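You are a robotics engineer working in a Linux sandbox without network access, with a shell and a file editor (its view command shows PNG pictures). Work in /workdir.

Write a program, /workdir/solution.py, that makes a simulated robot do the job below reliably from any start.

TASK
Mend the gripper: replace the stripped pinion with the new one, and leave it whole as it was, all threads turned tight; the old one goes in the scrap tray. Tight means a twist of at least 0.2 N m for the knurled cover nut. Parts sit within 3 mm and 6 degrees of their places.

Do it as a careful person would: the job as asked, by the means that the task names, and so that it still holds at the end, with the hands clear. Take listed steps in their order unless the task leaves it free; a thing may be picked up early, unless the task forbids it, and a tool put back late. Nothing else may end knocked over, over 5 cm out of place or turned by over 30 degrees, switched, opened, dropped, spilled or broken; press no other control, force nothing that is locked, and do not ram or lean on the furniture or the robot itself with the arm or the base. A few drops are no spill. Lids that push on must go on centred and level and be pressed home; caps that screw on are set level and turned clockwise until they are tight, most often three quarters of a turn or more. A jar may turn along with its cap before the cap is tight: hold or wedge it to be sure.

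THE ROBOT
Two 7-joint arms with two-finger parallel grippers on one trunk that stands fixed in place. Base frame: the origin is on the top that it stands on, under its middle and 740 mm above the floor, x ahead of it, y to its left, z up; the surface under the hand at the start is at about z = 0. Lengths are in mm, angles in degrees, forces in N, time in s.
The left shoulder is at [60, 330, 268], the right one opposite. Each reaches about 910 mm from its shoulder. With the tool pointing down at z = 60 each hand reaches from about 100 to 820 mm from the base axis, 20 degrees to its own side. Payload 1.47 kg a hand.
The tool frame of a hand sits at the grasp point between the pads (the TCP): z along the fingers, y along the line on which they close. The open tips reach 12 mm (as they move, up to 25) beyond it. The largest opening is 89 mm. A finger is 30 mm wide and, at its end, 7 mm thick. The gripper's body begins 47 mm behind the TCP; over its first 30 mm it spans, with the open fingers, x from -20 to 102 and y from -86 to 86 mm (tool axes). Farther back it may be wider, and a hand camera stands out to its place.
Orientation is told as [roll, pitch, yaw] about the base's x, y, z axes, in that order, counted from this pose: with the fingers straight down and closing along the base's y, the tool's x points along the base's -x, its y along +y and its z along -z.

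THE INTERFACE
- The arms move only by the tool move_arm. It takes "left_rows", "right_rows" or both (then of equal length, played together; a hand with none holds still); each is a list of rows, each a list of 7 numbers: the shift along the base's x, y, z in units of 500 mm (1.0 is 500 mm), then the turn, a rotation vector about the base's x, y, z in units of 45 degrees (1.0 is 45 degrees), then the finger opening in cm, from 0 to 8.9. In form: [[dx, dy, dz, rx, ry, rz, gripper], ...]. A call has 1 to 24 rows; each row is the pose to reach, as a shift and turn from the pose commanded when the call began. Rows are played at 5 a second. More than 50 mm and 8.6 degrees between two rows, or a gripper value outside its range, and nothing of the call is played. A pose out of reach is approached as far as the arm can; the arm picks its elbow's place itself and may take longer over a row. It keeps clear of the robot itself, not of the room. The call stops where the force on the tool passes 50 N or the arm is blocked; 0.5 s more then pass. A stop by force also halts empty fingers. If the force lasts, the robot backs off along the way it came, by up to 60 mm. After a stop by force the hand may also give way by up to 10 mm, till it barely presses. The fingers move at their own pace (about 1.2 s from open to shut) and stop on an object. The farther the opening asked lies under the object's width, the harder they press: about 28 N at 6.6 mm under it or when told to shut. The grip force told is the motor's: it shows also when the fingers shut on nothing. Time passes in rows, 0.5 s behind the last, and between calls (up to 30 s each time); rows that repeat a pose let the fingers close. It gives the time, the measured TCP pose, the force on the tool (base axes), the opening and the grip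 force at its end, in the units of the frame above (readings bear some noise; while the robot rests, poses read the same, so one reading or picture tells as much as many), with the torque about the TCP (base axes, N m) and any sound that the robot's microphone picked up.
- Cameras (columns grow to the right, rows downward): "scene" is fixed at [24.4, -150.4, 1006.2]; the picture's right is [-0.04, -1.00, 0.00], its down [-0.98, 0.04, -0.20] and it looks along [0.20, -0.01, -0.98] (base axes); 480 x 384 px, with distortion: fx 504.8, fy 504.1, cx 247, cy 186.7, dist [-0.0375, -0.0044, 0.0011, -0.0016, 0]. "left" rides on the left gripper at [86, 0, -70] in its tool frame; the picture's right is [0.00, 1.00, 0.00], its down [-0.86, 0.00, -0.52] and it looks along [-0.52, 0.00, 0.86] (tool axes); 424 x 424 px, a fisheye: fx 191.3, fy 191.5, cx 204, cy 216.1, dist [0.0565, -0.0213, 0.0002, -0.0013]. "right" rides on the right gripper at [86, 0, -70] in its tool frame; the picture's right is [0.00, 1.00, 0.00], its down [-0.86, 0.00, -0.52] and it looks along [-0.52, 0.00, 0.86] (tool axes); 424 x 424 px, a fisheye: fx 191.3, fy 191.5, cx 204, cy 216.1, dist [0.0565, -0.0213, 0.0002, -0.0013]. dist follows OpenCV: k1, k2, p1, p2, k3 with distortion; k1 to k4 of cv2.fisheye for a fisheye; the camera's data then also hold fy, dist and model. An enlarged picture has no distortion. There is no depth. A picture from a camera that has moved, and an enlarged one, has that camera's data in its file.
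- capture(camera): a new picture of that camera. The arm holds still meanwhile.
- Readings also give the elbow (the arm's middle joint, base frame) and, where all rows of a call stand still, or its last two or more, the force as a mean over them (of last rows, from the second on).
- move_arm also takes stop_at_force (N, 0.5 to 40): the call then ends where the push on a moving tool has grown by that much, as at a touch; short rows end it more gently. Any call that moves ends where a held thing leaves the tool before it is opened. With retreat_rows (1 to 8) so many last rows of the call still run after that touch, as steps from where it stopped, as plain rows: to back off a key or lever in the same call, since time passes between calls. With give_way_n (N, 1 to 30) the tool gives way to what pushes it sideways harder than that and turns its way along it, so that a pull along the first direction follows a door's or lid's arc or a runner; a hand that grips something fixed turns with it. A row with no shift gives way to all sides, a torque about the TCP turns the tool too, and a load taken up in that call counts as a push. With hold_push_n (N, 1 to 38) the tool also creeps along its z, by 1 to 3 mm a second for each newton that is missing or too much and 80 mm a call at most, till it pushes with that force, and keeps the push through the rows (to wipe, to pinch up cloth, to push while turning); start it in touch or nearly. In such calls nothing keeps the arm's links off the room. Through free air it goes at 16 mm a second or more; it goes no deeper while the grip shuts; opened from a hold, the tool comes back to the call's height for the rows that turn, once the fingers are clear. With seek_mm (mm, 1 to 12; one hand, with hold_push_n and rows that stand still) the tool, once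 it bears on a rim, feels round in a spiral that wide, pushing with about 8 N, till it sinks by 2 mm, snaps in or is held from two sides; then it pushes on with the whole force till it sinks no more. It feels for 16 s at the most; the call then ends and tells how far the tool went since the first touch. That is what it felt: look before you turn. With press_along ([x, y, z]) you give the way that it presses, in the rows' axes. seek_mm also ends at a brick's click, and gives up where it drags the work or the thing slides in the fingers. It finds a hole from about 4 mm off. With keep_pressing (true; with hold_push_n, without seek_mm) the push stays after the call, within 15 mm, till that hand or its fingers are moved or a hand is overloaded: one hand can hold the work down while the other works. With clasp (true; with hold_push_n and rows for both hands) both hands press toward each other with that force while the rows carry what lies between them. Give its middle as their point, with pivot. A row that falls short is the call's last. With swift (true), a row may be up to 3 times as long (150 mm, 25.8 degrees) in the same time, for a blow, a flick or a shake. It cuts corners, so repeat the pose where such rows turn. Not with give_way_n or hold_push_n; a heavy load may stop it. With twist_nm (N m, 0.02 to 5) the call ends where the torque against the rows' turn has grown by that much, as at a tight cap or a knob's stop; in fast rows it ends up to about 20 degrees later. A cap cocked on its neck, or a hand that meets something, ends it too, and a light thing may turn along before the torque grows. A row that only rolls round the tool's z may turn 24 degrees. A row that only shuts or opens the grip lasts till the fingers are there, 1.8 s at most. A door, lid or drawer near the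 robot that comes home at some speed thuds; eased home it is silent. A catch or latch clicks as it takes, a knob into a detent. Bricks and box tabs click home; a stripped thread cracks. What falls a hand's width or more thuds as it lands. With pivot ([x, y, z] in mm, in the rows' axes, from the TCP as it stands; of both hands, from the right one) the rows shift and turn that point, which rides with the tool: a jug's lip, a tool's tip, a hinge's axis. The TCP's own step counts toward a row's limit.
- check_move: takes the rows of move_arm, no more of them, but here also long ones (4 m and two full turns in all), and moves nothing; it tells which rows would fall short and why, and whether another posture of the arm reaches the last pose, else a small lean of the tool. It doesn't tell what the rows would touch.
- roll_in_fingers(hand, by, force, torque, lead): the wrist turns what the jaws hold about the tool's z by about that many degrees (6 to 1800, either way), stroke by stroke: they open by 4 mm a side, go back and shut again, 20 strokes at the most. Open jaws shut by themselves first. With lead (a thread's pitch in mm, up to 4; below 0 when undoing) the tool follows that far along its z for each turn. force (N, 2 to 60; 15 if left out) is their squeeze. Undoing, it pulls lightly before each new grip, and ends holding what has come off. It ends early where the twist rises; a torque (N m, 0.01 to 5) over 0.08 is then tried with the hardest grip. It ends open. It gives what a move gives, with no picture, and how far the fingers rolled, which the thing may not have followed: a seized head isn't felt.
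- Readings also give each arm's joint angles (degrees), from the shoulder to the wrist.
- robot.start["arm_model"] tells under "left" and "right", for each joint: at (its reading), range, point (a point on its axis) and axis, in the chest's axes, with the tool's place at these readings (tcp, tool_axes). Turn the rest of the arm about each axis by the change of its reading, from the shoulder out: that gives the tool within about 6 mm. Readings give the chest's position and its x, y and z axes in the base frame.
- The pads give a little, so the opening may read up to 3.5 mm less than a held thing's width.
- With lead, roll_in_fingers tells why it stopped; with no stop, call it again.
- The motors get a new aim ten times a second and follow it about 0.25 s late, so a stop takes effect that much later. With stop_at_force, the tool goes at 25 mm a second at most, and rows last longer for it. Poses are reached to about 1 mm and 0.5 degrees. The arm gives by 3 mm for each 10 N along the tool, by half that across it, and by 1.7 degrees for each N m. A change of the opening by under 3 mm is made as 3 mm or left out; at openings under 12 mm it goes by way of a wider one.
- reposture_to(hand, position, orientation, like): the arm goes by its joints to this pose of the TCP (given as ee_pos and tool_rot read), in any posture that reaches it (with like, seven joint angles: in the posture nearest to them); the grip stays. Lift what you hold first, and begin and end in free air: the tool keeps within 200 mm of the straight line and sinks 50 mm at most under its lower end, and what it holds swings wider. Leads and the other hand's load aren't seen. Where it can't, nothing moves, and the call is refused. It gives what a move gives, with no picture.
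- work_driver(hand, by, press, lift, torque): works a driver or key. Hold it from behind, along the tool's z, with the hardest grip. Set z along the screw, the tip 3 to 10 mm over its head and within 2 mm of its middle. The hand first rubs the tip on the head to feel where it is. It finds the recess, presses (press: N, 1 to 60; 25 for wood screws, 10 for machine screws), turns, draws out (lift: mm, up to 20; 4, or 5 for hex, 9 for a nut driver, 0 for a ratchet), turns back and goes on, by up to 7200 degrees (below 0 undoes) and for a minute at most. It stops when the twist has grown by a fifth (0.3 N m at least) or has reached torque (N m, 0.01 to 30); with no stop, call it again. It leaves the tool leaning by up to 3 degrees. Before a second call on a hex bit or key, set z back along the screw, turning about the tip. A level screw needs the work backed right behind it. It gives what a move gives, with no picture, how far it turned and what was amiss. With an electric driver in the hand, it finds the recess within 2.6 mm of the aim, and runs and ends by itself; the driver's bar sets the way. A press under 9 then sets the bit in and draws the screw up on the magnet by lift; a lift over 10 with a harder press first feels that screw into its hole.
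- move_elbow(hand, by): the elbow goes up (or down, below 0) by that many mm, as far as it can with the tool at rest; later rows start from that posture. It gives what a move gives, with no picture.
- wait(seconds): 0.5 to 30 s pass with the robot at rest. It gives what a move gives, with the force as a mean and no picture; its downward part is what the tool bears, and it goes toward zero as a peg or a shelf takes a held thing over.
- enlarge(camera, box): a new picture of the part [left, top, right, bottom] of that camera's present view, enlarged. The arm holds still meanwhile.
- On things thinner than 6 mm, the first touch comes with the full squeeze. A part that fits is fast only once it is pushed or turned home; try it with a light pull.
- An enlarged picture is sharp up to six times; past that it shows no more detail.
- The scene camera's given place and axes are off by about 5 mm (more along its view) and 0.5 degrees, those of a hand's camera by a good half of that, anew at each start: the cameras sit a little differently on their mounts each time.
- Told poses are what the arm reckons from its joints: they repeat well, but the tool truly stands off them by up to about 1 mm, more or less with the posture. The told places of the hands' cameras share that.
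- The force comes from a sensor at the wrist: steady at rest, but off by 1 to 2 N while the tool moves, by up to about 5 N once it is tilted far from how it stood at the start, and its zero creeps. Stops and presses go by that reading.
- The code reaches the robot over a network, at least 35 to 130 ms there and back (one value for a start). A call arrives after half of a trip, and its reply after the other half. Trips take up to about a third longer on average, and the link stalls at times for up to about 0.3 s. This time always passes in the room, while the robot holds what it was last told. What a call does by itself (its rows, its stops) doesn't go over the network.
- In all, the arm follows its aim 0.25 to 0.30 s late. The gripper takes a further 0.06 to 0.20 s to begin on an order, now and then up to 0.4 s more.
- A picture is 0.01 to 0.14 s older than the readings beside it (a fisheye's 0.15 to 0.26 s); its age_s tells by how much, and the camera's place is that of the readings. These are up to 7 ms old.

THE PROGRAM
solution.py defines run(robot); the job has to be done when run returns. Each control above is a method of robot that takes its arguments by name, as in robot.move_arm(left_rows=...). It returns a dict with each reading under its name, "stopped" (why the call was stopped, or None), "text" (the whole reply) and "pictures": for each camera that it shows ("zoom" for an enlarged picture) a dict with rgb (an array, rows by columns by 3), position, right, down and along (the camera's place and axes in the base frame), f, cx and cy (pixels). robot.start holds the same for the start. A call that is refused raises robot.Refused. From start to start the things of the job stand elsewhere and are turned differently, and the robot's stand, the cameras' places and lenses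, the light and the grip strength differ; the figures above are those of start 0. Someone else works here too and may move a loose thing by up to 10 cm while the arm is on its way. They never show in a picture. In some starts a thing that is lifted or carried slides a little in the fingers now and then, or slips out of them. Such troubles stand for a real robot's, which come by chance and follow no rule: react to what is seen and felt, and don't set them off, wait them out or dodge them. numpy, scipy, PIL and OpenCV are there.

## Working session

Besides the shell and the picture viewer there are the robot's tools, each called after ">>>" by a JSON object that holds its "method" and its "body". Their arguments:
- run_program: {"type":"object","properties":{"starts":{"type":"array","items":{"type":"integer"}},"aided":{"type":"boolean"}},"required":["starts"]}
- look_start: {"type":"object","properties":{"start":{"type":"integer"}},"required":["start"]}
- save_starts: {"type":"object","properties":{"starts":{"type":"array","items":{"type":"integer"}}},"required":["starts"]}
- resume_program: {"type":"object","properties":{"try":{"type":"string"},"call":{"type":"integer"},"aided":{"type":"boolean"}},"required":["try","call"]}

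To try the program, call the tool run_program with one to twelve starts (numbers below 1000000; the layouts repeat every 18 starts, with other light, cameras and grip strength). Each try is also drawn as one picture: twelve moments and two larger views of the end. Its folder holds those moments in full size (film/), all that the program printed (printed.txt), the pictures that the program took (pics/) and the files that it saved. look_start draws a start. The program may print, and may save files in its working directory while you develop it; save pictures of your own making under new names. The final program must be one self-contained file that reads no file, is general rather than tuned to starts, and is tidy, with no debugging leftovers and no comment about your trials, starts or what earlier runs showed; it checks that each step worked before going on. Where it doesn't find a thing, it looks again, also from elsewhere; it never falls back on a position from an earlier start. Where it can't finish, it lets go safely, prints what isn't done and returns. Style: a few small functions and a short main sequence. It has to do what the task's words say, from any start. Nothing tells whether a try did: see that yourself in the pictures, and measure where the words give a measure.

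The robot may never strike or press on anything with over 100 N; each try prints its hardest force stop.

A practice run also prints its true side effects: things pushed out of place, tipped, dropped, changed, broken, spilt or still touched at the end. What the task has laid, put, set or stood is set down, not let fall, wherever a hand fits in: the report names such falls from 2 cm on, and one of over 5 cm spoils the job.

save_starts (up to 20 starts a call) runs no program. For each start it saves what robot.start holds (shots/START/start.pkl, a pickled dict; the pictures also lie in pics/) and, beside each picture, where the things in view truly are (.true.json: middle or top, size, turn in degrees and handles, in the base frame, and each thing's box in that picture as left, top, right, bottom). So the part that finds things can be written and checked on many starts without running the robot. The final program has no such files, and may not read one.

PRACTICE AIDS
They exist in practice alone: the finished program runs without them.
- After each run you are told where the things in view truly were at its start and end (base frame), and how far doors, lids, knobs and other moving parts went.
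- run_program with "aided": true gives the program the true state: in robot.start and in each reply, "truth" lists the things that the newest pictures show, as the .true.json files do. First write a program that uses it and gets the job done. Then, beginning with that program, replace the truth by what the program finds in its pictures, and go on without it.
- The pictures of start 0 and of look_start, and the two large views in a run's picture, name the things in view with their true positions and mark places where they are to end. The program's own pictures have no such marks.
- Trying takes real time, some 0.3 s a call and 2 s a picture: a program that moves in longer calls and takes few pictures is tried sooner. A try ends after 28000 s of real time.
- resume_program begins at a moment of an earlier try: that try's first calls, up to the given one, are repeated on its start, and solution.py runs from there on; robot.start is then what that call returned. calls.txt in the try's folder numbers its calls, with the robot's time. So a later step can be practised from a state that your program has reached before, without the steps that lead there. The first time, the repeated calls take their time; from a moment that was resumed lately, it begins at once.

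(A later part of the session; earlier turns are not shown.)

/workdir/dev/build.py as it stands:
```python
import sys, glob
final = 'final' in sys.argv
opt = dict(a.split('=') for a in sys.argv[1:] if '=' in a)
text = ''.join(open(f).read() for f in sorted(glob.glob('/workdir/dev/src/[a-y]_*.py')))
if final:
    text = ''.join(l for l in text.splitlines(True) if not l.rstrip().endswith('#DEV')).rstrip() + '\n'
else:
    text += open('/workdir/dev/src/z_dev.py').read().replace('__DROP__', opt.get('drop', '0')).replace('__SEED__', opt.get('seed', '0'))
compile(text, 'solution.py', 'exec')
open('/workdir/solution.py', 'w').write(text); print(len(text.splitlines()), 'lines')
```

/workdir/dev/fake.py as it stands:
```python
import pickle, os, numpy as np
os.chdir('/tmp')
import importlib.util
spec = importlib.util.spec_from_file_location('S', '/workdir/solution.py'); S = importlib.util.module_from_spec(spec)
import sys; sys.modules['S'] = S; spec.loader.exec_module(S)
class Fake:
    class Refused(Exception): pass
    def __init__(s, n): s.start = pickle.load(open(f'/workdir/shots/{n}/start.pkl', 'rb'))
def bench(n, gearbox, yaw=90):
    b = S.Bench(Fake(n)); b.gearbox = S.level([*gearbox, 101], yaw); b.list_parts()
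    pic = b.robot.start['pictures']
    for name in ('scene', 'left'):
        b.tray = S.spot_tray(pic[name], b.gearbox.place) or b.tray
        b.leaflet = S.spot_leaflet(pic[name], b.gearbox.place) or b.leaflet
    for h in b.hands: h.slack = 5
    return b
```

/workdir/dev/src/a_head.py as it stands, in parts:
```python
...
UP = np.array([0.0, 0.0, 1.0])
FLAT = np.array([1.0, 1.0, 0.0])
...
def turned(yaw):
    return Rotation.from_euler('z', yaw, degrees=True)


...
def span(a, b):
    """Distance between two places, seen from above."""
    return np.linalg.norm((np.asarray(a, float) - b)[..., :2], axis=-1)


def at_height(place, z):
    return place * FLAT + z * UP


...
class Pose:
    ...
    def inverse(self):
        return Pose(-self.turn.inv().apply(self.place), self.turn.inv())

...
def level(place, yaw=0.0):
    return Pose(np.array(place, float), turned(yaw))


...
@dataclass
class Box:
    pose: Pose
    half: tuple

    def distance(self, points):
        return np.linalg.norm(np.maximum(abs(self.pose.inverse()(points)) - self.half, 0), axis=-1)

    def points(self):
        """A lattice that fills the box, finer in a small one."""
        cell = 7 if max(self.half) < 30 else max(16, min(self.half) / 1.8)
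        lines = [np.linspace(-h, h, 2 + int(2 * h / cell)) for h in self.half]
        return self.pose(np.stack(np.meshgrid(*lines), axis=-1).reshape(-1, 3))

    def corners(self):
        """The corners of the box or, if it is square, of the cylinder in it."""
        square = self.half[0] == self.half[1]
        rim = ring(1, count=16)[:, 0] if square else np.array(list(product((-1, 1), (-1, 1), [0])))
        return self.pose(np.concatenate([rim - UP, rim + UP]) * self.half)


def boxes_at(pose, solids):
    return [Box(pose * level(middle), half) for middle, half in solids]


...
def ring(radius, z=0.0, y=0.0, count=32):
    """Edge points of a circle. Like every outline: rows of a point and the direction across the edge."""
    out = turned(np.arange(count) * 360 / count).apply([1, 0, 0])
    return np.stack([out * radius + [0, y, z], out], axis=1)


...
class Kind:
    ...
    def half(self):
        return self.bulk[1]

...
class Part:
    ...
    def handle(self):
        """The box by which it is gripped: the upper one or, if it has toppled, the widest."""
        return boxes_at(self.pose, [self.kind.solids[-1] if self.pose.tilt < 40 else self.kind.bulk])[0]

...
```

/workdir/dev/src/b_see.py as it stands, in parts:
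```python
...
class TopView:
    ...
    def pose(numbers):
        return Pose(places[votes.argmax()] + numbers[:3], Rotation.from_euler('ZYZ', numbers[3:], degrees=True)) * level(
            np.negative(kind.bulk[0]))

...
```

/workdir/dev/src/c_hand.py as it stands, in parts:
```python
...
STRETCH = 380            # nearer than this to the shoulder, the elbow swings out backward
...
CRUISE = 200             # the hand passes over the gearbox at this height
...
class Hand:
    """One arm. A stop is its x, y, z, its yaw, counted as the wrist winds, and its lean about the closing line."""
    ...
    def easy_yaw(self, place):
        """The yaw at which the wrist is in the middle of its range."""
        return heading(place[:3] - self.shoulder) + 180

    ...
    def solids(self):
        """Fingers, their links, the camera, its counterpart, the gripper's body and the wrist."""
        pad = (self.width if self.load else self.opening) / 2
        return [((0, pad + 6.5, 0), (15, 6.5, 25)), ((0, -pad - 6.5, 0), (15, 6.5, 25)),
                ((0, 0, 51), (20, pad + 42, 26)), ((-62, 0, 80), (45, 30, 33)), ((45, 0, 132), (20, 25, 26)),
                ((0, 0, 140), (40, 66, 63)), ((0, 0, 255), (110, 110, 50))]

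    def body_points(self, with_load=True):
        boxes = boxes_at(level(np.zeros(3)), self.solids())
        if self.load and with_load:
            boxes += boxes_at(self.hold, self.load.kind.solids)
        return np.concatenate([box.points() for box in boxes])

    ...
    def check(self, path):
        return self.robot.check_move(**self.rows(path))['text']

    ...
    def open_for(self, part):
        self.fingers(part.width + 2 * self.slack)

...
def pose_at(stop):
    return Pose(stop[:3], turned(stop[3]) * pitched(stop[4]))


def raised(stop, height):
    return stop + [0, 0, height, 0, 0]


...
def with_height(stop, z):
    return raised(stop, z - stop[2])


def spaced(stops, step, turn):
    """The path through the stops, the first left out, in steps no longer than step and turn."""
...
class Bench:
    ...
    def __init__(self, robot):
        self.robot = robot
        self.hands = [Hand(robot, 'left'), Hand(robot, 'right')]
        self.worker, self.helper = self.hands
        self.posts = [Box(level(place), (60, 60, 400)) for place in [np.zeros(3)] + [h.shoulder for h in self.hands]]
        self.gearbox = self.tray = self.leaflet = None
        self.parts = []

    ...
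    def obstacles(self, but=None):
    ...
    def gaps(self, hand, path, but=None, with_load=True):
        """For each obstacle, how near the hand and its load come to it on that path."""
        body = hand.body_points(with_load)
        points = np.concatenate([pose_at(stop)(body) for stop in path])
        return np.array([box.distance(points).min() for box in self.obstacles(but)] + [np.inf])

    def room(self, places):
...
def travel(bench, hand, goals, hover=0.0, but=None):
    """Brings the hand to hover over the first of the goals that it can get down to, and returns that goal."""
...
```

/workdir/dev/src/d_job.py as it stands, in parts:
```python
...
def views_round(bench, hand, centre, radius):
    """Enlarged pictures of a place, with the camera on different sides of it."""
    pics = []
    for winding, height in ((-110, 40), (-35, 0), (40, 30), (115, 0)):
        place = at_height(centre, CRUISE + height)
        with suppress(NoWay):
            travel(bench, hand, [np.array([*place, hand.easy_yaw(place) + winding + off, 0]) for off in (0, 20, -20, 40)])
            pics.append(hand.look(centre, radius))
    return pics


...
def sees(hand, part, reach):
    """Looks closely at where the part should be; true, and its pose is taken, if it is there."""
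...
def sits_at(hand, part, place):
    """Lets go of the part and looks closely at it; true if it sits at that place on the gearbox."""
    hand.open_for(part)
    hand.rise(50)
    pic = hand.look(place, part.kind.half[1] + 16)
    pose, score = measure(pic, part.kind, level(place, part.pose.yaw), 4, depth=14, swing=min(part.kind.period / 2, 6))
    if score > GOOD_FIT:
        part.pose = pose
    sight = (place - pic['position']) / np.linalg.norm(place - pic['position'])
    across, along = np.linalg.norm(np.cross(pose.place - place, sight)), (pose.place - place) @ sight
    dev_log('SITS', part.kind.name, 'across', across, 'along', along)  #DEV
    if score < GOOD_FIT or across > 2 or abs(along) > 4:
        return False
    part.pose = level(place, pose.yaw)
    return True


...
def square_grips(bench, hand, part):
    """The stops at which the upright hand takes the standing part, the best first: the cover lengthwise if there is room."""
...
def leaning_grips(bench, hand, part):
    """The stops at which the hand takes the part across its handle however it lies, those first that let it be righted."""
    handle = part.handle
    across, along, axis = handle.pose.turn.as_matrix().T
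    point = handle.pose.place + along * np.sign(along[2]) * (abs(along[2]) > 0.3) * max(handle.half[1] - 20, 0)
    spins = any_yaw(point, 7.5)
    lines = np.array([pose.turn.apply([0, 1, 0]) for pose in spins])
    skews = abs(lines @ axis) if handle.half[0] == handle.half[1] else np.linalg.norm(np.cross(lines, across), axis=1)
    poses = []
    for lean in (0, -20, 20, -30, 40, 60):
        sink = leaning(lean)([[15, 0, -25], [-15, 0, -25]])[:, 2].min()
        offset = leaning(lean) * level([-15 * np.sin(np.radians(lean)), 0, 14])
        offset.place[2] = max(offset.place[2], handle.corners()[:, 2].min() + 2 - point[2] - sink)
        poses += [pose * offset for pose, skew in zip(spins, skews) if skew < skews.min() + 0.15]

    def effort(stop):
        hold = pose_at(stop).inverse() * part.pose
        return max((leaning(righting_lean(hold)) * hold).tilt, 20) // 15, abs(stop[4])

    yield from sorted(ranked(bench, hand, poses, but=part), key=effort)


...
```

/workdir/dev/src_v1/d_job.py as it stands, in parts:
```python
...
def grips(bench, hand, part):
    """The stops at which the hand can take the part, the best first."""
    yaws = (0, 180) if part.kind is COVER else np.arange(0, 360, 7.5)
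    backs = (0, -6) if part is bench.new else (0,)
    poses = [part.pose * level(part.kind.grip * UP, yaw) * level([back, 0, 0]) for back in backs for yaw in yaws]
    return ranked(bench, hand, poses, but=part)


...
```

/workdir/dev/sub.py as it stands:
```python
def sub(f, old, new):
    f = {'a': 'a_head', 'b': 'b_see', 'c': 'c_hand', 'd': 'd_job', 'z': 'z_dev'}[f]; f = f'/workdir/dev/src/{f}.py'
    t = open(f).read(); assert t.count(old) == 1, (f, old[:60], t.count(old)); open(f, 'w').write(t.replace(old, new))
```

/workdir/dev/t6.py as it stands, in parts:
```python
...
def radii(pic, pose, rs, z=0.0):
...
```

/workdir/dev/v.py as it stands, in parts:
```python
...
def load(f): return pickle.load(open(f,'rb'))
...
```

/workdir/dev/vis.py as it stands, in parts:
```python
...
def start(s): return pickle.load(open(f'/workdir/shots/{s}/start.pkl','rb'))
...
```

```bash
cd /workdir/runs; grep -n 'check\]' 030_start14/log.txt | sed -n '1,8p;250,262p;275,300p' | cut -c1-260; cat 030_start14/calls.txt | sed -n '560,615p' | cut -c1-200
```

```text
5:  [4 check] left hand would fall short: row 17, 18 (row 17: the arm is stretched; short by 11.0 mm and 0.0 degrees; no clear posture reaches the last pose from here; it does with the tool turned by [-15.0, 0.0, 0
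172:  [277 check] left hand would fall short: row 15, 16, 17, 18 (row 15: the arm would meet the other arm; short by 14.0 mm and 4.0 degrees; no clear posture reaches the last pose from here; it does with the tool turn
173:  [278 check] left hand would fall short: row 15, 16, 17, 18 (row 15: the arm would meet the other arm; short by 14.0 mm and 4.0 degrees; no clear posture reaches the last pose from here; it does with the tool turn
174:  [279 check] left hand would fall short: row 15, 16, 17, 18 (row 15: the arm would meet the other arm; short by 14.0 mm and 3.0 degrees; no clear posture reaches the last pose from here; it does with the tool turn
175:  [280 check] left hand would fall short: row 15, 16, 17, 18 (row 15: the arm would meet the other arm; short by 6.0 mm and 2.0 degrees; no clear posture reaches the last pose from here; it does with the tool turne
176:  [281 check] left hand would fall short: row 16, 17, 18 (row 16: the arm would meet the other arm; short by 18.0 mm and 6.0 degrees; no clear posture reaches the last pose from here; it does with the tool turned b
177:  [282 check] left hand would fall short: row 16, 17, 18 (row 16: the arm would meet the other arm; short by 12.0 mm and 4.0 degrees; no clear posture reaches the last pose from here; it does with the tool turned b
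178:  [283 check] left hand would fall short: row 17, 18 (row 17: the arm would meet the other arm; short by 8.0 mm and 3.0 degrees; no clear posture reaches the last pose from here; it does with the tool turned by [-1
425:  [535 check] left hand would fall short: row 1, 2, 3, 4, 5, 6, 7, 8, 9, 10, 11, 12, 13, 14, 15, 16, 17, 18 (row 1: the arm would meet the other arm; short by 91.0 mm and 0.0 degrees; no clear posture reaches the l
426:  [536 check] left hand would fall short: row 1, 2, 3, 4, 5, 6, 7, 8, 9, 10, 11, 12, 13, 14, 15, 16, 17, 18 (row 1: the arm would meet the other arm; short by 91.0 mm and 0.0 degrees; no clear posture reaches the l
427:  [537 check] left hand would fall short: row 1, 2, 3, 4, 5, 6, 7, 8, 9, 10, 11, 12, 13, 14, 15, 16, 17, 18 (row 1: the arm would meet the other arm; short by 91.0 mm and 0.0 degrees; no clear posture reaches the l
428:  [538 check] left hand would fall short: row 1, 2, 3, 4, 5, 6, 7, 8, 9, 10, 11, 12, 13, 14, 15, 16, 17, 18 (row 1: the arm would meet the other arm; short by 91.0 mm and 0.0 degrees; no clear posture reaches the l
429:  [539 check] left hand would fall short: row 1, 2, 3, 4, 5, 6, 7, 8, 9, 10, 11, 12, 13, 14, 15, 16, 17, 18 (row 1: the arm would meet the other arm; short by 91.0 mm and 0.0 degrees; no clear posture reaches the l
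430:  [540 check] left hand would fall short: row 1, 2, 3, 4, 5, 6, 7, 8, 9, 10, 11, 12, 13, 14, 15, 16, 17, 18 (row 1: the arm would meet the other arm; short by 91.0 mm and 0.0 degrees; no clear posture reaches the l
431:  [541 check] left hand would fall short: row 1, 2, 3, 4, 5, 6, 7, 8, 9, 10, 11, 12, 13, 14, 15, 16, 17, 18 (row 1: the arm would meet the other arm; short by 91.0 mm and 0.0 degrees; no clear posture reaches the l
432:  [542 check] left hand would fall short: row 1, 2, 3, 4, 5, 6, 7, 8, 9, 10, 11, 12, 13, 14, 15, 16, 17, 18 (row 1: the arm would meet the other arm; short by 91.0 mm and 0.0 degrees; no clear posture reaches the l
433:  [543 check] left hand would fall short: row 1, 2, 3, 4, 5, 6, 7, 8, 9, 10, 11, 12, 13, 14, 15, 16, 17, 18 (row 1: the arm would meet the other arm; short by 91.0 mm and 0.0 degrees; no clear posture reaches the l
434:  [544 check] left hand would fall short: row 2, 3, 4, 5, 6, 7, 8, 9, 10, 11, 12, 13, 14, 15, 16, 17, 18 (row 2: the arm would meet the other arm; short by 0.0 mm and 17.0 degrees; another posture of the arm reache
435:  [545 check] left hand would fall short: row 2, 3, 18 (row 2: the arm would meet the other arm; short by 0.0 mm and 143.0 degrees; another posture of the arm reaches the last pose)
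436:  [546 check] left hand would fall short: row 13, 14, 15, 16, 17, 18 (row 13: the arm would meet the other arm; short by 3.0 mm and 0.0 degrees; another posture of the arm reaches the last pose)
437:  [547 check] left hand would fall short: row 1, 2, 3, 4, 5, 6, 7, 8, 9, 10, 11, 12, 13, 14, 15, 16, 17, 18 (row 1: the arm would meet the other arm; short by 128.0 mm and 0.0 degrees; another posture of the arm re
450:  [560 check] left hand would fall short: row 1, 2, 3, 4, 5, 6, 7, 8, 9, 10, 11, 12, 13, 14, 15, 16, 17, 18 (row 1: the arm would meet the other arm; short by 90.0 mm and 0.0 degrees; no clear posture reaches the l
451:  [561 check] left hand would fall short: row 1, 2, 3, 4, 5, 6, 7, 8, 9, 10, 11, 12, 13, 14, 15, 16, 17, 18 (row 1: the arm would meet the other arm; short by 90.0 mm and 0.0 degrees; no clear posture reaches the l
452:  [562 check] left hand would fall short: row 1, 2, 3, 4, 5, 6, 7, 8, 9, 10, 11, 12, 13, 14, 15, 16, 17, 18 (row 1: the arm would meet the other arm; short by 90.0 mm and 0.0 degrees; another posture of the arm rea
453:  [563 check] left hand would fall short: row 1, 2, 3, 4, 5, 6, 7, 8, 9, 10, 11, 12, 13, 14, 15, 16, 17, 18 (row 1: the arm would meet the other arm; short by 90.0 mm and 0.0 degrees; another posture of the arm rea
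454:  [564 check] left hand would fall short: row 1, 2, 3, 4, 5, 6, 7, 8, 9, 10, 11, 12, 13, 14, 15, 16, 17, 18 (row 1: the arm would meet the other arm; short by 90.0 mm and 0.0 degrees; another posture of the arm rea
462:  [576 check] left hand would fall short: row 5, 6, 7, 8, 9, 10, 11, 12, 13, 14, 15, 16, 17, 18 (row 5: the arm would meet the other arm; short by 0.0 mm and 6.0 degrees; no clear posture reaches the last pose from
463:  [577 check] left hand would fall short: row 5, 6, 7, 8, 9, 10, 11, 12, 13, 14, 15, 16, 17, 18 (row 5: the arm would meet the other arm; short by 0.0 mm and 5.0 degrees; no clear posture reaches the last pose from
464:  [578 check] left hand would fall short: row 5, 6, 7, 8, 9, 10, 11, 12, 13, 14, 15, 16, 17, 18 (row 5: the arm would meet the other arm; short by 0.0 mm and 3.0 degrees; no clear posture reaches the last pose from
465:  [579 check] left hand would fall short: row 6, 7, 8, 9, 10, 11, 12, 13, 14, 15, 16, 17, 18 (row 6: the arm would meet the other arm; short by 0.0 mm and 6.0 degrees; no clear posture reaches the last pose from he
466:  [580 check] left hand would fall short: row 6, 7, 8, 9, 10, 11, 12, 13, 14, 15, 16, 17, 18 (row 6: the arm would meet the other arm; short by 0.0 mm and 4.0 degrees; no clear posture reaches the last pose from he
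467:  [581 check] left hand would fall short: row 7, 8, 9, 10, 11, 12, 13, 14, 15, 16, 17, 18 (row 7: the arm would meet the other arm; short by 0.0 mm and 6.0 degrees; no clear posture reaches the last pose from here;
468:  [582 check] left hand would fall short: row 7, 8, 9, 10, 11, 12, 13, 14, 15, 16, 17, 18 (row 7: the arm would meet the other arm; short by 1.0 mm and 4.0 degrees; no clear posture reaches the last pose from here;
469:  [583 check] left hand would fall short: row 8, 9, 10, 11, 12, 13, 14, 15, 16, 17, 18 (row 8: the arm would meet the other arm; short by 0.0 mm and 4.0 degrees; no clear posture reaches the last pose from here; it
470:  [584 check] left hand would fall short: row 9, 10, 11, 12, 13, 14, 15, 16, 17, 18 (row 9: the arm would meet the other arm; short by 0.0 mm and 4.0 degrees; no clear posture reaches the last pose from here; it do
471:  [585 check] left hand would fall short: row 10, 11, 12, 13, 14, 15, 16, 17, 18 (row 10: the arm would meet the other arm; short by 0.0 mm and 4.0 degrees; no clear posture reaches the last pose from here; it does
472:  [586 check] left hand would fall short: row 12, 13, 14, 15, 16, 17, 18 (row 12: the arm would meet the other arm; short by 0.0 mm and 5.0 degrees; no clear posture reaches the last pose from here; it does with th
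473:  [587 check] left hand would fall short: row 5, 6, 7, 8, 9, 10, 11, 12, 13, 14, 15, 16, 17, 18 (row 5: the arm would meet the other arm; short by 0.0 mm and 9.0 degrees; no clear posture reaches the last pose from
474:  [588 check] left hand would fall short: row 5, 6, 7, 8, 9, 10, 11, 12, 13, 14, 15, 16, 17, 18 (row 5: the arm would meet the other arm; short by 1.0 mm and 7.0 degrees; no clear posture reaches the last pose from
475:  [589 check] left hand would fall short: row 5, 6, 7, 8, 9, 10, 11, 12, 13, 14, 15, 16, 17, 18 (row 5: the arm would meet the other arm; short by 0.0 mm and 6.0 degrees; no clear posture reaches the last pose from
476:  [590 check] left hand would fall short: row 5, 6, 7, 8, 9, 10, 11, 12, 13, 14, 15, 16, 17, 18 (row 5: the arm would meet the other arm; short by 0.0 mm and 4.0 degrees; no clear posture reaches the last pose from
477:  [591 check] left hand would fall short: row 5, 6, 7, 8, 9, 10, 11, 12, 13, 14, 15, 16, 17, 18 (row 5: the arm would meet the other arm; short by 0.0 mm and 3.0 degrees; no clear posture reaches the last pose from
478:  [592 check] left hand would fall short: row 6, 7, 8, 9, 10, 11, 12, 13, 14, 15, 16, 17, 18 (row 6: the arm would meet the other arm; short by 0.0 mm and 6.0 degrees; no clear posture reaches the last pose from he
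479:  [593 check] left hand would fall short: row 6, 7, 8, 9, 10, 11, 12, 13, 14, 15, 16, 17, 18 (row 6: the arm would meet the other arm; short by 0.0 mm and 3.0 degrees; no clear posture reaches the last pose from he
480:  [594 check] left hand would fall short: row 7, 8, 9, 10, 11, 12, 13, 14, 15, 16, 17, 18 (row 7: the arm would meet the other arm; short by 0.0 mm and 5.0 degrees; no clear posture reaches the last pose from here;
481:  [595 check] left hand would fall short: row 8, 9, 10, 11, 12, 13, 14, 15, 16, 17, 18 (row 8: the arm would meet the other arm; short by 0.0 mm and 4.0 degrees; no clear posture reaches the last pose from here; it
482:  [596 check] left hand would fall short: row 9, 10, 11, 12, 13, 14, 15, 16, 17, 18 (row 9: the arm would meet the other arm; short by 0.0 mm and 3.0 degrees; no clear posture reaches the last pose from here; it do
560 386.9 s check_move
561 387.0 s check_move
562 387.1 s check_move
563 387.2 s check_move
564 387.3 s check_move
565 387.4 s check_move
566 387.4 s check_move
567 391.4 s move_arm
568 391.4 s check_move
569 392.7 s move_arm
570 393.7 s wait
571 393.8 s enlarge
572 394.7 s move_arm
573 396.9 s move_arm
574 398.3 s move_arm
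575 399.7 s move_arm
576 400.1 s check_move
577 400.2 s check_move
578 400.4 s check_move
579 400.4 s check_move
580 400.5 s check_move
581 400.7 s check_move
582 400.8 s check_move
583 400.9 s check_move
584 401.0 s check_move
585 401.0 s check_move
586 401.1 s check_move
587 401.2 s check_move
588 401.3 s check_move
589 401.4 s check_move
590 401.5 s check_move
591 401.6 s check_move
592 401.7 s check_move
593 401.8 s check_move
594 401.9 s check_move
595 401.9 s check_move
596 402.0 s check_move
597 402.1 s check_move
598 402.2 s check_move
599 402.3 s check_move
600 402.4 s check_move
601 402.5 s check_move
602 402.6 s check_move
603 402.6 s check_move
604 407.2 s move_arm
605 407.3 s check_move
606 408.1 s move_arm
607 409.1 s wait
608 409.2 s enlarge
609 409.5 s check_move
610 409.6 s check_move
611 409.7 s check_move
612 409.8 s check_move
613 409.9 s check_move
614 409.9 s check_move
615 410.0 s check_move
```

```bash
cd /workdir/dev; cat exp/lib.py | head -60; ls exp; sed -n 160,185p /workdir/runs/030_start14/log.txt | cut -c1-330; grep -n ' r n' /workdir/runs/030_start14/log.txt | cut -c1-250
```

```text
import numpy as np
class R:
    def __init__(s, robot, o=0.0):
        s.r, s.d, s.o = robot, robot.start, o
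    def show(s, tag):
        d = s.d
        extra = [l[:300] for l in d['text'].split('\n') if l and not l.startswith(('t:', 'left_', 'right_', 'chest', 'hardest', 'stops so')) and 'allow a turn' not in l]
        print(tag, 't', d['t'], d['left_ee_pos'], 'rot', d['left_tool_rot'], 'w', d['left_width'], 'g', d['left_grasp_force'], 'F', d['left_contact_force'], 'T', d['left_wrist_torque'], *extra)
    def truth(s, word='new pinion', near=None):
        d = s.r.enlarge(camera='left', box=[150, 150, 260, 260])
        tr = d['truth']
        things = tr if isinstance(tr, list) else [t for v in tr.values() for t in (v['things'] if isinstance(v, dict) else v)]
        things = [t for t in things if word in t['name']]
        if near is not None: things.sort(key=lambda t: np.hypot(*(np.array(t['centre'][:2]) - near[:2])))
        print('      TRUTH', [{k: v for k, v in t.items() if k not in ('box', 'size', 'name')} for t in things][:1 if near is not None else 2])
        return things[0] if things else None
    @property
    def p(s): return np.array(s.d['left_ee_pos'])
    @property
    def yaw(s): return s.d['left_tool_rot'][2]
    def move(s, rows, **kw):
        s.d = s.r.move_arm(left_rows=[[*map(float, r), s.o / 10] for r in rows], **kw); return s.d
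    def wait(s, t=0.5): s.d = s.r.wait(seconds=t)
    def goto(s, p, yaw=None, step=20, turn=7, **kw):
        dp = np.array(p, float) - s.p; dy = 0 if yaw is None else (yaw - s.yaw + 180) % 360 - 180
        n = min(24, int(max(np.linalg.norm(dp) / step, abs(dy) / turn)) + 1)
        s.move([[*(dp * k / n / 500), 0, 0, dy * k / n / 45] for k in range(1, n + 1)], **kw)
        if s.d['stopped']: s.wait()
    def roll(s, a, pace, **kw):
        n = int(np.ceil(abs(a) / pace)); s.move([[0, 0, 0, 0, 0, a * k / n / 45] for k in range(1, n + 1)], **kw)
    def grip(s, o): s.o = o; s.move([[0] * 6])
gripforce.py
lib.py
nut1.py
seek1.py
seek2.py
seek3.py
twist.py
twist2.py
twist3.py
weak1.py
weak2.py
  [259 l n8 o26 {'stop_at_force': 6}] t=322.8 [255.0, -228.9, 106.8] r=[0.2, 0.3, 90.1] w=25.9 g=0.1 F=[-0.3, -0.2, -0.2] Tz=0.0 J=[68, 30, 3, 96, -1, 53, -18] j7=-18.4 E=[129, 149, 494]
  [260 l n1 o0 ] t=324.2 [255.0, -228.9, 106.8] r=[0.2, 0.3, 90.1] w=16.0 g=28.2 F=[-0.4, -0.3, -0.3] Tz=0.01 J=[68, 30, 3, 96, -1, 53, -18] j7=-18.4 E=[129, 149, 494]
  [261 l n8 o0 {'stop_at_force': 8}] t=326.4 [255.1, -228.9, 115.9] r=[-0.2, 0.0, 90.1] w=16.0 g=27.9 F=[0.1, 0.0, -0.4] Tz=0.0 J=[69, 30, 3, 95, -2, 55, -18] j7=-18.0 E=[127, 151, 496]
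  [262 l n7 o0 {'stop_at_force': 12}] t=328.4 [255.5, -229.0, 142.3] r=[-0.2, 0.0, 90.1] w=16.0 g=27.8 F=[-0.1, -0.4, -0.8] Tz=0.0 J=[68, 28, 3, 94, -2, 58, -18] j7=-18.0 E=[125, 158, 502]
  [265 l n22 o0 ] t=334.3 [344.0, 38.9, 77.3] r=[0.1, -0.2, 134.6] w=16.0 g=27.7 F=[0.3, 0.0, -0.4] Tz=0.01 J=[56, 3, -11, 141, 1, 36, -1] j7=-0.7 E=[106, 278, 558]
  [267 l n3 o0 ] t=335.6 [344.5, 39.3, 140.6] r=[0.1, 0.3, 135.0] w=16.0 g=27.4 F=[-0.2, -0.3, -0.4] Tz=0.0 J=[56, -5, -10, 138, -1, 47, 2] j7=1.5 E=[82, 314, 564]
  [270 l n3 o0 ] t=337.9 [344.5, 39.6, 56.4] r=[-0.4, -0.2, 135.1] w=16.0 g=28.2 F=[-0.4, 0.4, -0.6] Tz=0.01 J=[55, 6, -9, 142, 1, 32, 0] j7=0.0 E=[115, 266, 553]
  [271 l n21 o0 {'stop_at_force': 3}] t=341.2 [345.6, 38.8, 41.0] r=[0.1, 0.3, 135.1] w=16.0 g=28.1 F=[-0.1, -0.2, 0.5] Tz=0.01 J=[54, 9, -9, 142, 3, 29, -2] j7=-1.6 E=[123, 256, 549] stopped in row 14 (left hand): the force on the tool changed by as much as was asked; the commanded pose now lies on the row's line, as far along 
  [273 l n1 o26 ] t=343.2 [345.5, 38.9, 40.9] r=[0.1, 0.2, 135.1] w=25.9 g=0.0 F=[-0.2, -0.1, 0.1] Tz=0.01 J=[54, 9, -9, 142, 3, 29, -2] j7=-1.6 E=[123, 256, 549]
  [274 l n2 o26 ] t=344.2 [344.8, 39.2, 91.0] r=[0.1, 0.2, 135.1] w=25.9 g=0.1 F=[0.0, -0.2, -0.4] Tz=0.02 J=[54, 1, -9, 141, 0, 38, 0] j7=0.3 E=[100, 288, 560]
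FIT fit016 stripped pinion guess [345.4   38.97  30.  ] -45.01 -> [345.65  38.76  30.  ] -44.99 score 0.56 TRUE [346.0, 38.0] top 30.0 yaw -45.0 tilt 0
==== STEP fit_new_pinion
  [277 check] left hand would fall short: row 15, 16, 17, 18 (row 15: the arm would meet the other arm; short by 14.0 mm and 4.0 degrees; no clear posture reaches the last pose from here; it does with the tool turn
  [278 check] left hand would fall short: row 15, 16, 17, 18 (row 15: the arm would meet the other arm; short by 14.0 mm and 4.0 degrees; no clear posture reaches the last pose from here; it does with the tool turn
  [279 check] left hand would fall short: row 15, 16, 17, 18 (row 15: the arm would meet the other arm; short by 14.0 mm and 3.0 degrees; no clear posture reaches the last pose from here; it does with the tool turn
  [280 check] left hand would fall short: row 15, 16, 17, 18 (row 15: the arm would meet the other arm; short by 6.0 mm and 2.0 degrees; no clear posture reaches the last pose from here; it does with the tool turne
  [281 check] left hand would fall short: row 16, 17, 18 (row 16: the arm would meet the other arm; short by 18.0 mm and 6.0 degrees; no clear posture reaches the last pose from here; it does with the tool turned b
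  [282 check] left hand would fall short: row 16, 17, 18 (row 16: the arm would meet the other arm; short by 12.0 mm and 4.0 degrees; no clear posture reaches the last pose from here; it does with the tool turned b
  [283 check] left hand would fall short: row 17, 18 (row 17: the arm would meet the other arm; short by 8.0 mm and 3.0 degrees; no clear posture reaches the last pose from here; it does with the tool turned by [-1
  [284 check] left hand would fall short: row 17, 18 (row 17: the arm would meet the other arm; short by 9.0 mm and 3.0 degrees; no clear posture reaches the last pose from here; it does with the tool turned by [-8
  [285 check] left hand would fall short: row 17, 18 (row 17: the arm would meet the other arm; short by 12.0 mm and 5.0 degrees; no clear posture reaches the last pose from here; it does with the tool turned by [-
  [286 check] left hand would fall short: row 17, 18 (row 17: the arm would meet the other arm; short by 13.0 mm and 5.0 degrees; no clear posture reaches the last pose from here; it does with the tool turned by [-
  [287 check] left hand would fall short: row 17, 18 (row 17: the arm would meet the other arm; short by 13.0 mm and 6.0 degrees; no clear posture reaches the last pose from here; it does with the tool turned by [-
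  [288 check] left hand would fall short: row 15, 16, 17, 18 (row 15: the arm would meet the other arm; short by 19.0 mm and 4.0 degrees; no clear posture reaches the last pose from here; it does with the tool turn
  [289 check] left hand would fall short: row 15, 16, 17, 18 (row 15: the arm would meet the other arm; short by 18.0 mm and 5.0 degrees; no clear posture reaches the last pose from here; it does with the tool turn
  [290 check] left hand would fall short: row 15, 16, 17, 18 (row 15: the arm would meet the other arm; short by 19.0 mm and 5.0 degrees; no clear posture reaches the last pose from here; it does with the tool turn
3:  [2 r n1 o89 ] t=1.6 [337.8, -518.3, 399.8] r=[-0.1, -0.1, 0.0] w=88.8 g=0.0 F=[0.0, 0.3, 0.0] Tz=0.0 J=[-56, -27, 15, 113, 7, 93, 138] j7=138.3 E=[22, -249, 552]
4:  [3 r n1 o0 ] t=4.7 [340.2, -531.0, 499.6] r=[-0.1, 0.1, 89.9] w=88.8 g=0.1 F=[0.4, 0.1, 0.2] Tz=0.0 J=[56, -40, -46, 85, -33, 120, 89] j7=89.2 E=[3, -484, 516]
```

```bash
cd /workdir/dev; python3 - <<'E'
import pickle, numpy as np
s = pickle.load(open('/workdir/shots/14/start.pkl','rb'))
np.set_printoptions(precision=2, suppress=True)
for k,v in s['arm_model']['right'].items(): print(k, v)
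print(s['text'][:1500])
E
```

```text
at [-55.52, -28.78, 15.89, 121.83, 7.6, 85.99, 137.94]
range [[-175.0, 175.0], [-116.0, 118.0], [-175.0, 175.0], [-3.0, 181.0], [-175.0, 175.0], [-95.0, 178.0], [-175.0, 175.0]]
point [[60.0, -330.0, 0.0], [60.0, -330.0, 0.0], [-19.9, -213.7, 256.8], [17.0, -242.1, 281.2], [281.6, -466.8, 334.2], [281.6, -466.8, 334.2], [338.2, -517.7, 237.3]]
axis [[0.0, 0.0, 1.0], [0.8243, 0.5662, 0.0], [-0.2726, 0.3969, 0.8765], [0.6569, 0.7424, -0.1319], [0.7411, -0.6679, -0.0688], [0.6695, 0.7428, 0.0001], [0.0009, -0.0007, -1.0]]
slides [False, False, False, False, False, False, False]
tcp [338.3, -517.8, 87.5]
tool_axes [[-1.0, -0.0006, -0.0009], [-0.0006, 1.0, -0.0007], [0.0009, -0.0007, -1.0]]
t: 0.0
left_ee_pos: [317.7, -43.1, 416.1]
left_tool_rot: [0.0, 0.0, 0.0]
left_contact_force: [0.0, 0.0, 0.0]
left_wrist_torque: [0.0, 0.0, 0.0]
left_width: 88.8
left_grasp_force: 0.0
left_joint angles: [49.7, -2.3, 5.5, 88.5, 0.3, 93.8, -124.8]
left_elbow: [82.0, 296.0, 563.2]
right_ee_pos: [338.2, -517.8, 355.5]
right_tool_rot: [0.0, -0.1, 0.1]
right_contact_force: [0.0, 0.0, 0.0]
right_wrist_torque: [0.0, 0.0, 0.0]
right_width: 88.8
right_grasp_force: 0.0
right_joint angles: [-55.5, -28.8, 15.9, 121.8, 7.6, 86.0, 137.9]
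right_elbow: [17.0, -241.9, 549.3]
chest position: [0.1, -0.0, 268.0]
chest axes: [[1.0, 0.0004, 0.0], [-0.0004, 1.0, 0.0], [0.0, 0.0, 1.0]]
```

```bash
cd /workdir/dev; cat > exp/near.py <<'E'
import re, pickle
def run(robot):
    np.set_printoptions(precision=1, suppress=True)
    hand = Hand(robot, 'left'); hand.opening = 36
    sh = np.array([60., -330, 0]); out = []
    for bearing in (20, 55, 85):
        for z in (40, 115, 200, 330):
            for winding in (-120, -60, 0, 60, 120):
                if bearing == 20 and z > 115: continue
                d = turned(bearing).apply([1, 0, 0]); radii = np.arange(230, 45, -9.)
                path = [np.array([*(sh + r * d + z * UP), 0, 0]) for r in radii]
                for p in path: p[3] = hand.easy_yaw(p) + winding
                first = with_height(path[0], max(z, 200))
                text = hand.check([first] + path)
                m = re.search(r'row (\d+): ([a-z ]+); short by ([\d.]+) mm', text)
                k = int(m.group(1)) - 2 if m else None
                print(bearing, z, winding, m and (radii[k] + float(m.group(3)), m.group(2)))
                out.append((bearing, z, winding, m and radii[k] + float(m.group(3)), m and m.group(2), path[k or 0]))
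    pickle.dump(out, open('near.pkl', 'wb'))
E
cat src/a_head.py src/b_see.py src/c_hand.py exp/near.py | grep -v '#DEV' > /workdir/solution.py
```

```text
(no output)
```

>>> {"method": "resume_program", "body": {"try": "030_start14", "call": 11}}

```text
start 14: the program ran to its end; ended at 14 s after 50 calls; force stops 0; side effects: none; picture: runs/031_start14/film.png
truly, at the start (base frame, mm): gripper jaw middle [248.0, -202.0, 105.0], turned -90.0 degrees; gripper jaw middle [262.0, -258.0, 105.0], turned 90.0 degrees; new pinion middle [129.0, -232.0, 13.0], turned 9.0 degrees; gear cover middle [255.0, -230.0, 91.0], turned -90.0 degrees; knurled cover nut middle [208.0, -230.0, 93.0], turned -90.0 degrees; knurled cover nut middle [302.0, -230.0, 93.0], turned -90.0 degrees; stripped pinion middle [255.0, -230.0, 83.0], turned -90.0 degrees; scrap top [343.0, 35.0, 4.0], turned -103.0 degrees; leaflet middle [485.0, -335.0, 133.0], turned -89.0 degrees; scrap tray middle [343.0, 35.0, 14.0], turned -103.0 degrees
truly, at the end (base frame, mm): gripper jaw middle [248.0, -202.0, 105.0], turned -90.0 degrees; gripper jaw middle [262.0, -258.0, 105.0], turned 90.0 degrees; new pinion middle [129.0, -232.0, 13.0], turned 9.0 degrees; gear cover middle [255.0, -230.0, 91.0], turned -90.0 degrees; knurled cover nut middle [208.0, -230.0, 93.0], turned -90.0 degrees; knurled cover nut middle [302.0, -230.0, 93.0], turned -90.0 degrees; stripped pinion middle [255.0, -230.0, 83.0], turned -90.0 degrees; scrap top [343.0, 35.0, 4.0], turned -103.0 degrees; leaflet middle [485.0, -335.0, 133.0], turned -89.0 degrees; scrap tray middle [343.0, 35.0, 14.0], turned -103.0 degrees
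one
20 40 60 (np.float64(124.0), 'the arm would meet the other arm')
20 40 120 None
20 115 -120 (np.float64(130.0), 'the arm would meet the other arm')
20 115 -60 (np.float64(159.0), 'the arm would meet the other arm')
20 115 0 (np.float64(155.0), 'the arm would meet the other arm')
20 115 60 (np.float64(120.0), 'the arm would meet the other arm')
20 115 120 (np.float64(127.0), 'the arm would meet the other arm')
55 40 -120 None
55 40 -60 None
55 40 0 None
55 40 60 None
55 40 120 None
55 115 -120 (np.float64(152.0), 'the arm would meet the other arm')
55 115 -60 (np.float64(176.0), 'the arm would meet the other arm')
55 115 0 (np.float64(120.0), 'the arm would meet the other arm')
55 115 60 (np.float64(152.0), 'the arm would meet the other arm')
55 115 120 (np.float64(128.0), 'the arm would meet the other arm')
55 200 -120 (np.float64(158.0), 'the arm would meet the other arm')
55 200 -60 (np.float64(166.0), 'the arm would meet the other arm')
55 200 0 (np.float64(133.0), 'the arm would meet the other arm')
55 200 60 (np.float64(158.0), 'the arm would meet the other arm')
55 200 120 (np.float64(125.0), 'the arm would meet the other arm')
55 330 -120 (np.float64(89.0), 'the arm would meet the other arm')
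55 330 -60 (np.float64(71.0), 'the arm would meet the other arm')
55 330 0 (np.float64(65.0), 'the arm would meet the other arm')
55 330 60 (np.float64(89.0), 'the arm would meet the other arm')
55 330 120 (np.float64(60.0), 'the arm would meet the other arm')
85 40 -120 None
85 40 -60 None
85 40 0 None
85 40 60 None
85 40 120 None
85 115 -120 None
85 115 -60 (np.float64(125.0), 'the arm would meet the other arm')
85 115 0 (np.float64(176.0), 'the arm would meet the other arm')
85 115 60 (np.float64(138.0), 'the arm would meet the other arm')
85 115 120 (np.float64(125.0), 'the arm would meet the other arm')
85 200 -120 (np.float64(167.0), 'the arm would meet the other arm')
85 200 -60 (np.float64(165.0), 'the arm would meet the other arm')
85 200 0 (np.float64(177.0), 'the arm would meet the other arm')
85 200 60 (np.float64(168.0), 'the arm would meet the other arm')
85 200 120 (np.float64(130.0), 'the arm would meet the other arm')
85 330 -120 (np.float64(92.0), 'the arm would meet the other arm')
85 330 -60 (np.float64(92.0), 'the arm would meet the other arm')
85 330 0 (np.float64(67.0), 'the arm would meet the other arm')
85 330 60 (np.float64(92.0), 'the arm would meet the other arm')
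85 330 120 (np.float64(80.0), 'the arm would meet the other arm')
```

```bash
cd /workdir/dev; cat > e3.py <<'E'
from sub import sub
sub('a', '''class Box:
    pose: Pose
    half: tuple

    def distance(self, points):
        return np.linalg.norm(np.maximum(abs(self.pose.inverse()(points)) - self.half, 0), axis=-1)
''', '''class Box:
    """A box or, if it is square, the cylinder in it."""
    pose: Pose
    half: tuple

    @property
    def round(self):
        return self.half[0] == self.half[1]

    def distance(self, points):
        local = abs(self.pose.inverse()(points))
        if self.round:
            local[..., 0], local[..., 1] = span(local, 0), 0
        return np.linalg.norm(np.maximum(local - self.half, 0), axis=-1)
''')
sub('a', '''        """The corners of the box or, if it is square, of the cylinder in it."""
        square = self.half[0] == self.half[1]
        rim = ring(1, count=16)[:, 0] if square else np.array(list(product((-1, 1), (-1, 1), [0])))
''', '''        rim = ring(1, count=16)[:, 0] if self.round else np.array(list(product((-1, 1), (-1, 1), [0])))
''')
sub('d', "if handle.half[0] == handle.half[1] else", "if handle.round else")
sub('c', '''        self.posts = [Box(level(place), (60, 60, 400)) for place in [np.zeros(3)] + [h.shoulder for h in self.hands]]
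''', '''        self.posts = [Box(level(np.zeros(3)), (50, 50, 1000)), *(Box(level(hand.shoulder), (64, 64, 345)) for hand in self.hands)]
''')
sub('c', '''        """For each obstacle, how near the hand and its load come to it on that path."""
        body = hand.body_points(with_load)
        points = np.concatenate([pose_at(stop)(body) for stop in path])
        return np.array([box.distance(points).min() for box in self.obstacles(but)] + [np.inf])
''', '''        """For each obstacle and each post of the robot, how near the hand and its load come to it on that path."""
        body = hand.body_points(with_load)
        points = np.array([pose_at(stop)(body) for stop in path])
        gripper = points[:, body[:, 2] < 204]
        return np.array([box.distance(points).min() for box in self.obstacles(but)] +
                        [box.distance(gripper).min() for box in self.posts])
''')
sub('d', '''    pics = []
    for winding, height in ((-110, 40), (-35, 0), (40, 30), (115, 0)):
        place = at_height(centre, CRUISE + height)
        with suppress(NoWay):
            travel(bench, hand, [np.array([*place, hand.easy_yaw(place) + winding + off, 0]) for off in (0, 20, -20, 40)])
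''', '''    pics, outward = [], (centre - hand.shoulder) * FLAT
    easier = 75 * np.sign(STRETCH - span(outward, 0)) * outward / span(outward, 0)
    for winding, height in ((-110, 40), (-35, 0), (40, 30), (115, 0)):
        with suppress(NoWay):
            travel(bench, hand, [np.array([*at_height(centre + share * easier, CRUISE + height), hand.easy_yaw(centre) + winding + off, 0])
                                 for share in (0, 1, 2) for off in (0, 20, -20, 40)])
''')
sub('d', '''    hand.open_for(part)
    travel(bench, hand, (with_height(stop, CRUISE) for stop in square_grips(bench, hand, part)))
    if not sees(hand, part, 16):
        return False
    seen = part.pose
    goal = travel(bench, hand, chain(square_grips(bench, hand, part), leaning_grips(bench, hand, part)), hover=50, but=part)
''', '''    def grips():
        return chain(square_grips(bench, hand, part), leaning_grips(bench, hand, part))

    hand.open_for(part)
    travel(bench, hand, (with_height(stop, CRUISE) for stop in grips()))
    if not sees(hand, part, 16):
        return False
    seen = part.pose
    goal = travel(bench, hand, grips(), hover=50, but=part)
''')
E
python3 e3.py; python3 build.py; cat > t5.py <<'E'
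from fake import *
import time
L = {0:((305,-180),(329,-365)),1:((305,20),(428,-300)),2:((305,-80),(189,-214)),3:((355,-130),(171,-173)),4:((205,-230),(404,-409)),5:((255,-30),(112,-169)),6:((205,-180),(142,-54)),14:((255,-230),(129,-232)),17:((255,-130),(116,-142))}
def first(b, h, part):
    for name, g in (('sq', S.square_grips), ('lean', S.leaning_grips)):
        ok = [s for s in g(b, h, part) if b.gaps(h, S.spaced([S.raised(s, 160), s], 15, 1), part).min() >= 0.5]
        print('   ', part.kind.name, name, len(ok), ok[0].round() if ok else None)
        if ok: break
for n, (g, p) in list(L.items()) + [(14, ((255,-230),(155,-281)))]:
    b = bench(n, g); h = b.worker; print(n)
    b.new.pose = S.level([*p, 26]); h.opening = 26
    first(b, h, b.new)
    if n in (4, 14, 6):
        h.opening = 36
        for nut in b.nuts: first(b, h, nut)
        for nut in b.nuts: nut.pose = None
        first(b, h, b.cover)
E
python3 t5.py
```

```text
1480 lines
0
    new pinion sq 81 [ 329. -365.   38.  105.   -0.]
1
    new pinion sq 82 [ 428. -300.   38.  120.   -0.]
2
    new pinion sq 70 [ 189. -214.   38.   98.   -0.]
3
    new pinion sq 84 [ 171. -173.   38.   98.   -0.]
4
    new pinion sq 50 [ 399. -412.   38.   30.   -0.]
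    nut sq 20 [ 158. -230.  116.  188.   -0.]
    nut sq 36 [ 252. -230.  116.   -0.   -0.]
    cover sq 24 [ 205. -230.  113.   90.   -0.]
5
    new pinion sq 66 [ 112. -169.   38.   30.   -0.]
6
    new pinion sq 9 [142. -54.  38. 172.  -0.]
    nut sq 36 [ 158. -180.  116.   -0.   -0.]
    nut sq 35 [ 252. -180.  116.   -0.   -0.]
    cover sq 24 [ 205. -180.  113.   90.   -0.]
14
    new pinion sq 0 None
    new pinion lean 19 [ 129. -232.   41.    0.   20.]
    nut sq 35 [ 208. -230.  116.  180.   -0.]
    nut sq 35 [ 302. -230.  116.   -0.   -0.]
    cover sq 25 [ 255. -230.  113.   90.   -0.]
17
    new pinion sq 64 [ 116. -142.   38.   45.   -0.]
14
    new pinion sq 0 None
    new pinion lean 0 None
    nut sq 35 [ 208. -230.  116.  180.   -0.]
    nut sq 35 [ 302. -230.  116.   -0.   -0.]
    cover sq 25 [ 255. -230.  113.   90.   -0.]
```

```bash
cd /workdir/dev; cat > t6.py <<'E'
from fake import *
np.set_printoptions(precision=1, suppress=True, linewidth=200)
b = bench(14, (255,-230)); h = b.worker
b.new.pose = S.level([155,-281, 26]); h.opening = 26
for p in b.nuts + [b.cover, b.old]: p.pose = None
res = []
obs = b.obstacles(b.new) + b.posts
for s in S.leaning_grips(b, h, b.new):
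    boxes = S.boxes_at(S.pose_at(s), h.solids())
    worst = []
    for i, box in enumerate(boxes):
        pts = box.points()
        for j, o in enumerate(obs):
            if i == 6 and j >= len(obs) - 3: continue
            n = (o.distance(pts) < 0.5).sum()
            if n: worst.append((i, j, int(n)))
    res.append((sum(w[2] for w in worst), s, worst))
for r in sorted(res, key=lambda r: r[0])[:15]: print(r)
for j, o in enumerate(obs): print(j, o.pose.place, o.half)
E
python3 t6.py
```

```text
(5, array([ 152.8, -275.8,   37.5,  112.5,   60. ]), [(2, 4, 2), (2, 13, 3)])
(7, array([ 155. , -279.4,   40.8,   90. ,   40. ]), [(2, 4, 6), (2, 10, 1)])
(8, array([ 154.8, -279.4,   40.8,   97.5,   40. ]), [(2, 4, 7), (2, 13, 1)])
(9, array([ 155. , -281. ,   40.6,   90. ,   20. ]), [(2, 4, 1), (2, 13, 3), (5, 13, 5)])
(9, array([ 152.2, -276.1,   37.5,  120. ,   60. ]), [(2, 13, 8), (5, 13, 1)])
(9, array([ 153.5, -275.6,   37.5,  105. ,   60. ]), [(2, 4, 8), (2, 13, 1)])
(10, array([ 154.6, -279.4,   40.8,  105. ,   40. ]), [(2, 4, 6), (2, 13, 3), (5, 13, 1)])
(13, array([ 155. , -281. ,   40.6,  247.5,  -20. ]), [(3, 3, 5), (3, 4, 7), (3, 10, 1)])
(13, array([ 156.3, -282. ,   40.8,  -37.5,   40. ]), [(2, 3, 3), (2, 4, 3), (2, 13, 1), (5, 3, 3), (5, 7, 3)])
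(13, array([ 155.2, -279.4,   40.8,   82.5,   40. ]), [(2, 4, 8), (3, 13, 3), (5, 3, 1), (5, 4, 1)])
(13, array([ 154.3, -275.4,   37.5,   97.5,   60. ]), [(2, 4, 13)])
(14, array([ 155. , -281. ,   40.6,  -37.5,   20. ]), [(2, 4, 2), (2, 13, 5), (5, 7, 1), (5, 13, 6)])
(14, array([ 154.4, -279.5,   40.8,  112.5,   40. ]), [(2, 4, 3), (2, 13, 8), (5, 13, 3)])
(15, array([ 151.6, -276.5,   37.5,  127.5,   60. ]), [(2, 13, 13), (5, 13, 2)])
(16, array([ 156. , -282.3,   40.8,  -52.5,   40. ]), [(2, 3, 5), (2, 4, 1), (2, 13, 5), (5, 3, 2), (5, 7, 2), (5, 13, 1)])
0 [343.9  28.   14. ] (50, 65, 14)
1 [ 485.4 -323.   119.1] (30, 210, 149)
2 [1075.4 -230.   101. ] (2000, 500, 2000)
3 [ 255.  -230.    40.5] (92, 33, 40.5)
4 [ 255.  -230.    40.5] (22, 58, 40.5)
5 [ 255. -230.    4.] (52, 62, 4)
6 [ 255.  -169.   110.5] (11, 15, 29.5)
7 [ 255.  -291.   110.5] (11, 15, 29.5)
8 [ 302. -230.   88.] (4, 4, 7)
9 [ 255. -230.   88.] (4, 4, 7)
10 [ 208. -230.   88.] (4, 4, 7)
11 [0. 0. 0.] (50, 50, 1000)
12 [ 60.1 330.    0. ] (64, 64, 345)
13 [  60.1 -330.     0. ] (64, 64, 345)
```

```bash
cd /workdir/dev; python3 build.py drop=0.6 seed=1
```

```text
1480 lines
```

>>> {"method": "run_program", "body": {"starts": [32,23], "aided": true}}

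```text
start 32: the program ran to its end; ended at 264 s after 214 calls; force stops 0; side effects: none; picture: runs/032_start32/film.png
truly, at the start (base frame, mm): gripper jaw middle [248.0, -202.0, 105.0], turned -90.0 degrees; gripper jaw middle [262.0, -258.0, 105.0], turned 90.0 degrees; new pinion middle [129.0, -232.0, 13.0], turned 9.0 degrees; gear cover middle [255.0, -230.0, 91.0], turned -90.0 degrees; knurled cover nut middle [208.0, -230.0, 93.0], turned -90.0 degrees; knurled cover nut middle [302.0, -230.0, 93.0], turned -90.0 degrees; stripped pinion middle [255.0, -230.0, 83.0], turned -90.0 degrees; scrap top [343.0, 35.0, 4.0], turned -103.0 degrees; leaflet middle [485.0, -335.0, 133.0], turned -89.0 degrees; scrap tray middle [343.0, 35.0, 14.0], turned -103.0 degrees
truly, at the end (base frame, mm): gripper jaw middle [248.0, -201.0, 105.0], turned -90.0 degrees; gripper jaw middle [262.0, -258.0, 105.0], turned 90.0 degrees; new pinion middle [129.0, -232.0, 13.0], turned 9.0 degrees; gear cover middle [255.0, -230.0, 91.0], turned -90.0 degrees; knurled cover nut middle [208.0, -230.0, 93.0], turned -90.0 degrees; knurled cover nut middle [39.0, -45.0, 13.0], turned -62.0 degrees; stripped pinion middle [255.0, -230.0, 83.0], turned -90.0 degrees; scrap top [343.0, 35.0, 4.0], turned -103.0 degrees; scrap tray middle [343.0, 35.0, 14.0], turned -103.0 degrees
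the nut slipped out of the fingers
Stopped: the nut could not be picked up. Not done: take off nuts, take off cover, scrap old pinion, fit new pinion, fit cover, fit nuts, check tray

start 23: the program ran to its end; ended at 366 s after 288 calls; force stops 0; side effects: none; picture: runs/032_start23/film.png
truly, at the start (base frame, mm): gripper jaw middle [248.0, -2.0, 105.0], turned -90.0 degrees; gripper jaw middle [262.0, -58.0, 105.0], turned 90.0 degrees; new pinion middle [112.0, -169.0, 13.0], turned -113.0 degrees; gear cover middle [255.0, -30.0, 91.0], turned -90.0 degrees; knurled cover nut middle [208.0, -30.0, 93.0], turned -90.0 degrees; knurled cover nut middle [302.0, -30.0, 93.0], turned -90.0 degrees; stripped pinion middle [255.0, -30.0, 83.0], turned -90.0 degrees; scrap top [204.0, 147.0, 4.0], turned 164.0 degrees; leaflet middle [495.0, -43.0, 133.0], turned -94.0 degrees; scrap tray middle [204.0, 147.0, 14.0], turned 164.0 degrees
truly, at the end (base frame, mm): gripper jaw middle [248.0, -2.0, 105.0], turned -90.0 degrees; gripper jaw middle [262.0, -58.0, 105.0], turned 90.0 degrees; new pinion middle [112.0, -169.0, 13.0], turned -113.0 degrees; gear cover middle [255.0, -30.0, 91.0], turned -90.0 degrees; knurled cover nut middle [66.0, 10.0, 8.0], turned -53.0 degrees; knurled cover nut middle [435.0, 290.0, 8.0], turned -179.0 degrees; stripped pinion middle [255.0, -30.0, 83.0], turned -90.0 degrees; scrap top [204.0, 147.0, 4.0], turned 164.0 degrees
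the nut slipped out of the fingers
Stopped: the nut could not be picked up. Not done: take off nuts, take off cover, scrap old pinion, fit new pinion, fit cover, fit nuts, check tray
```

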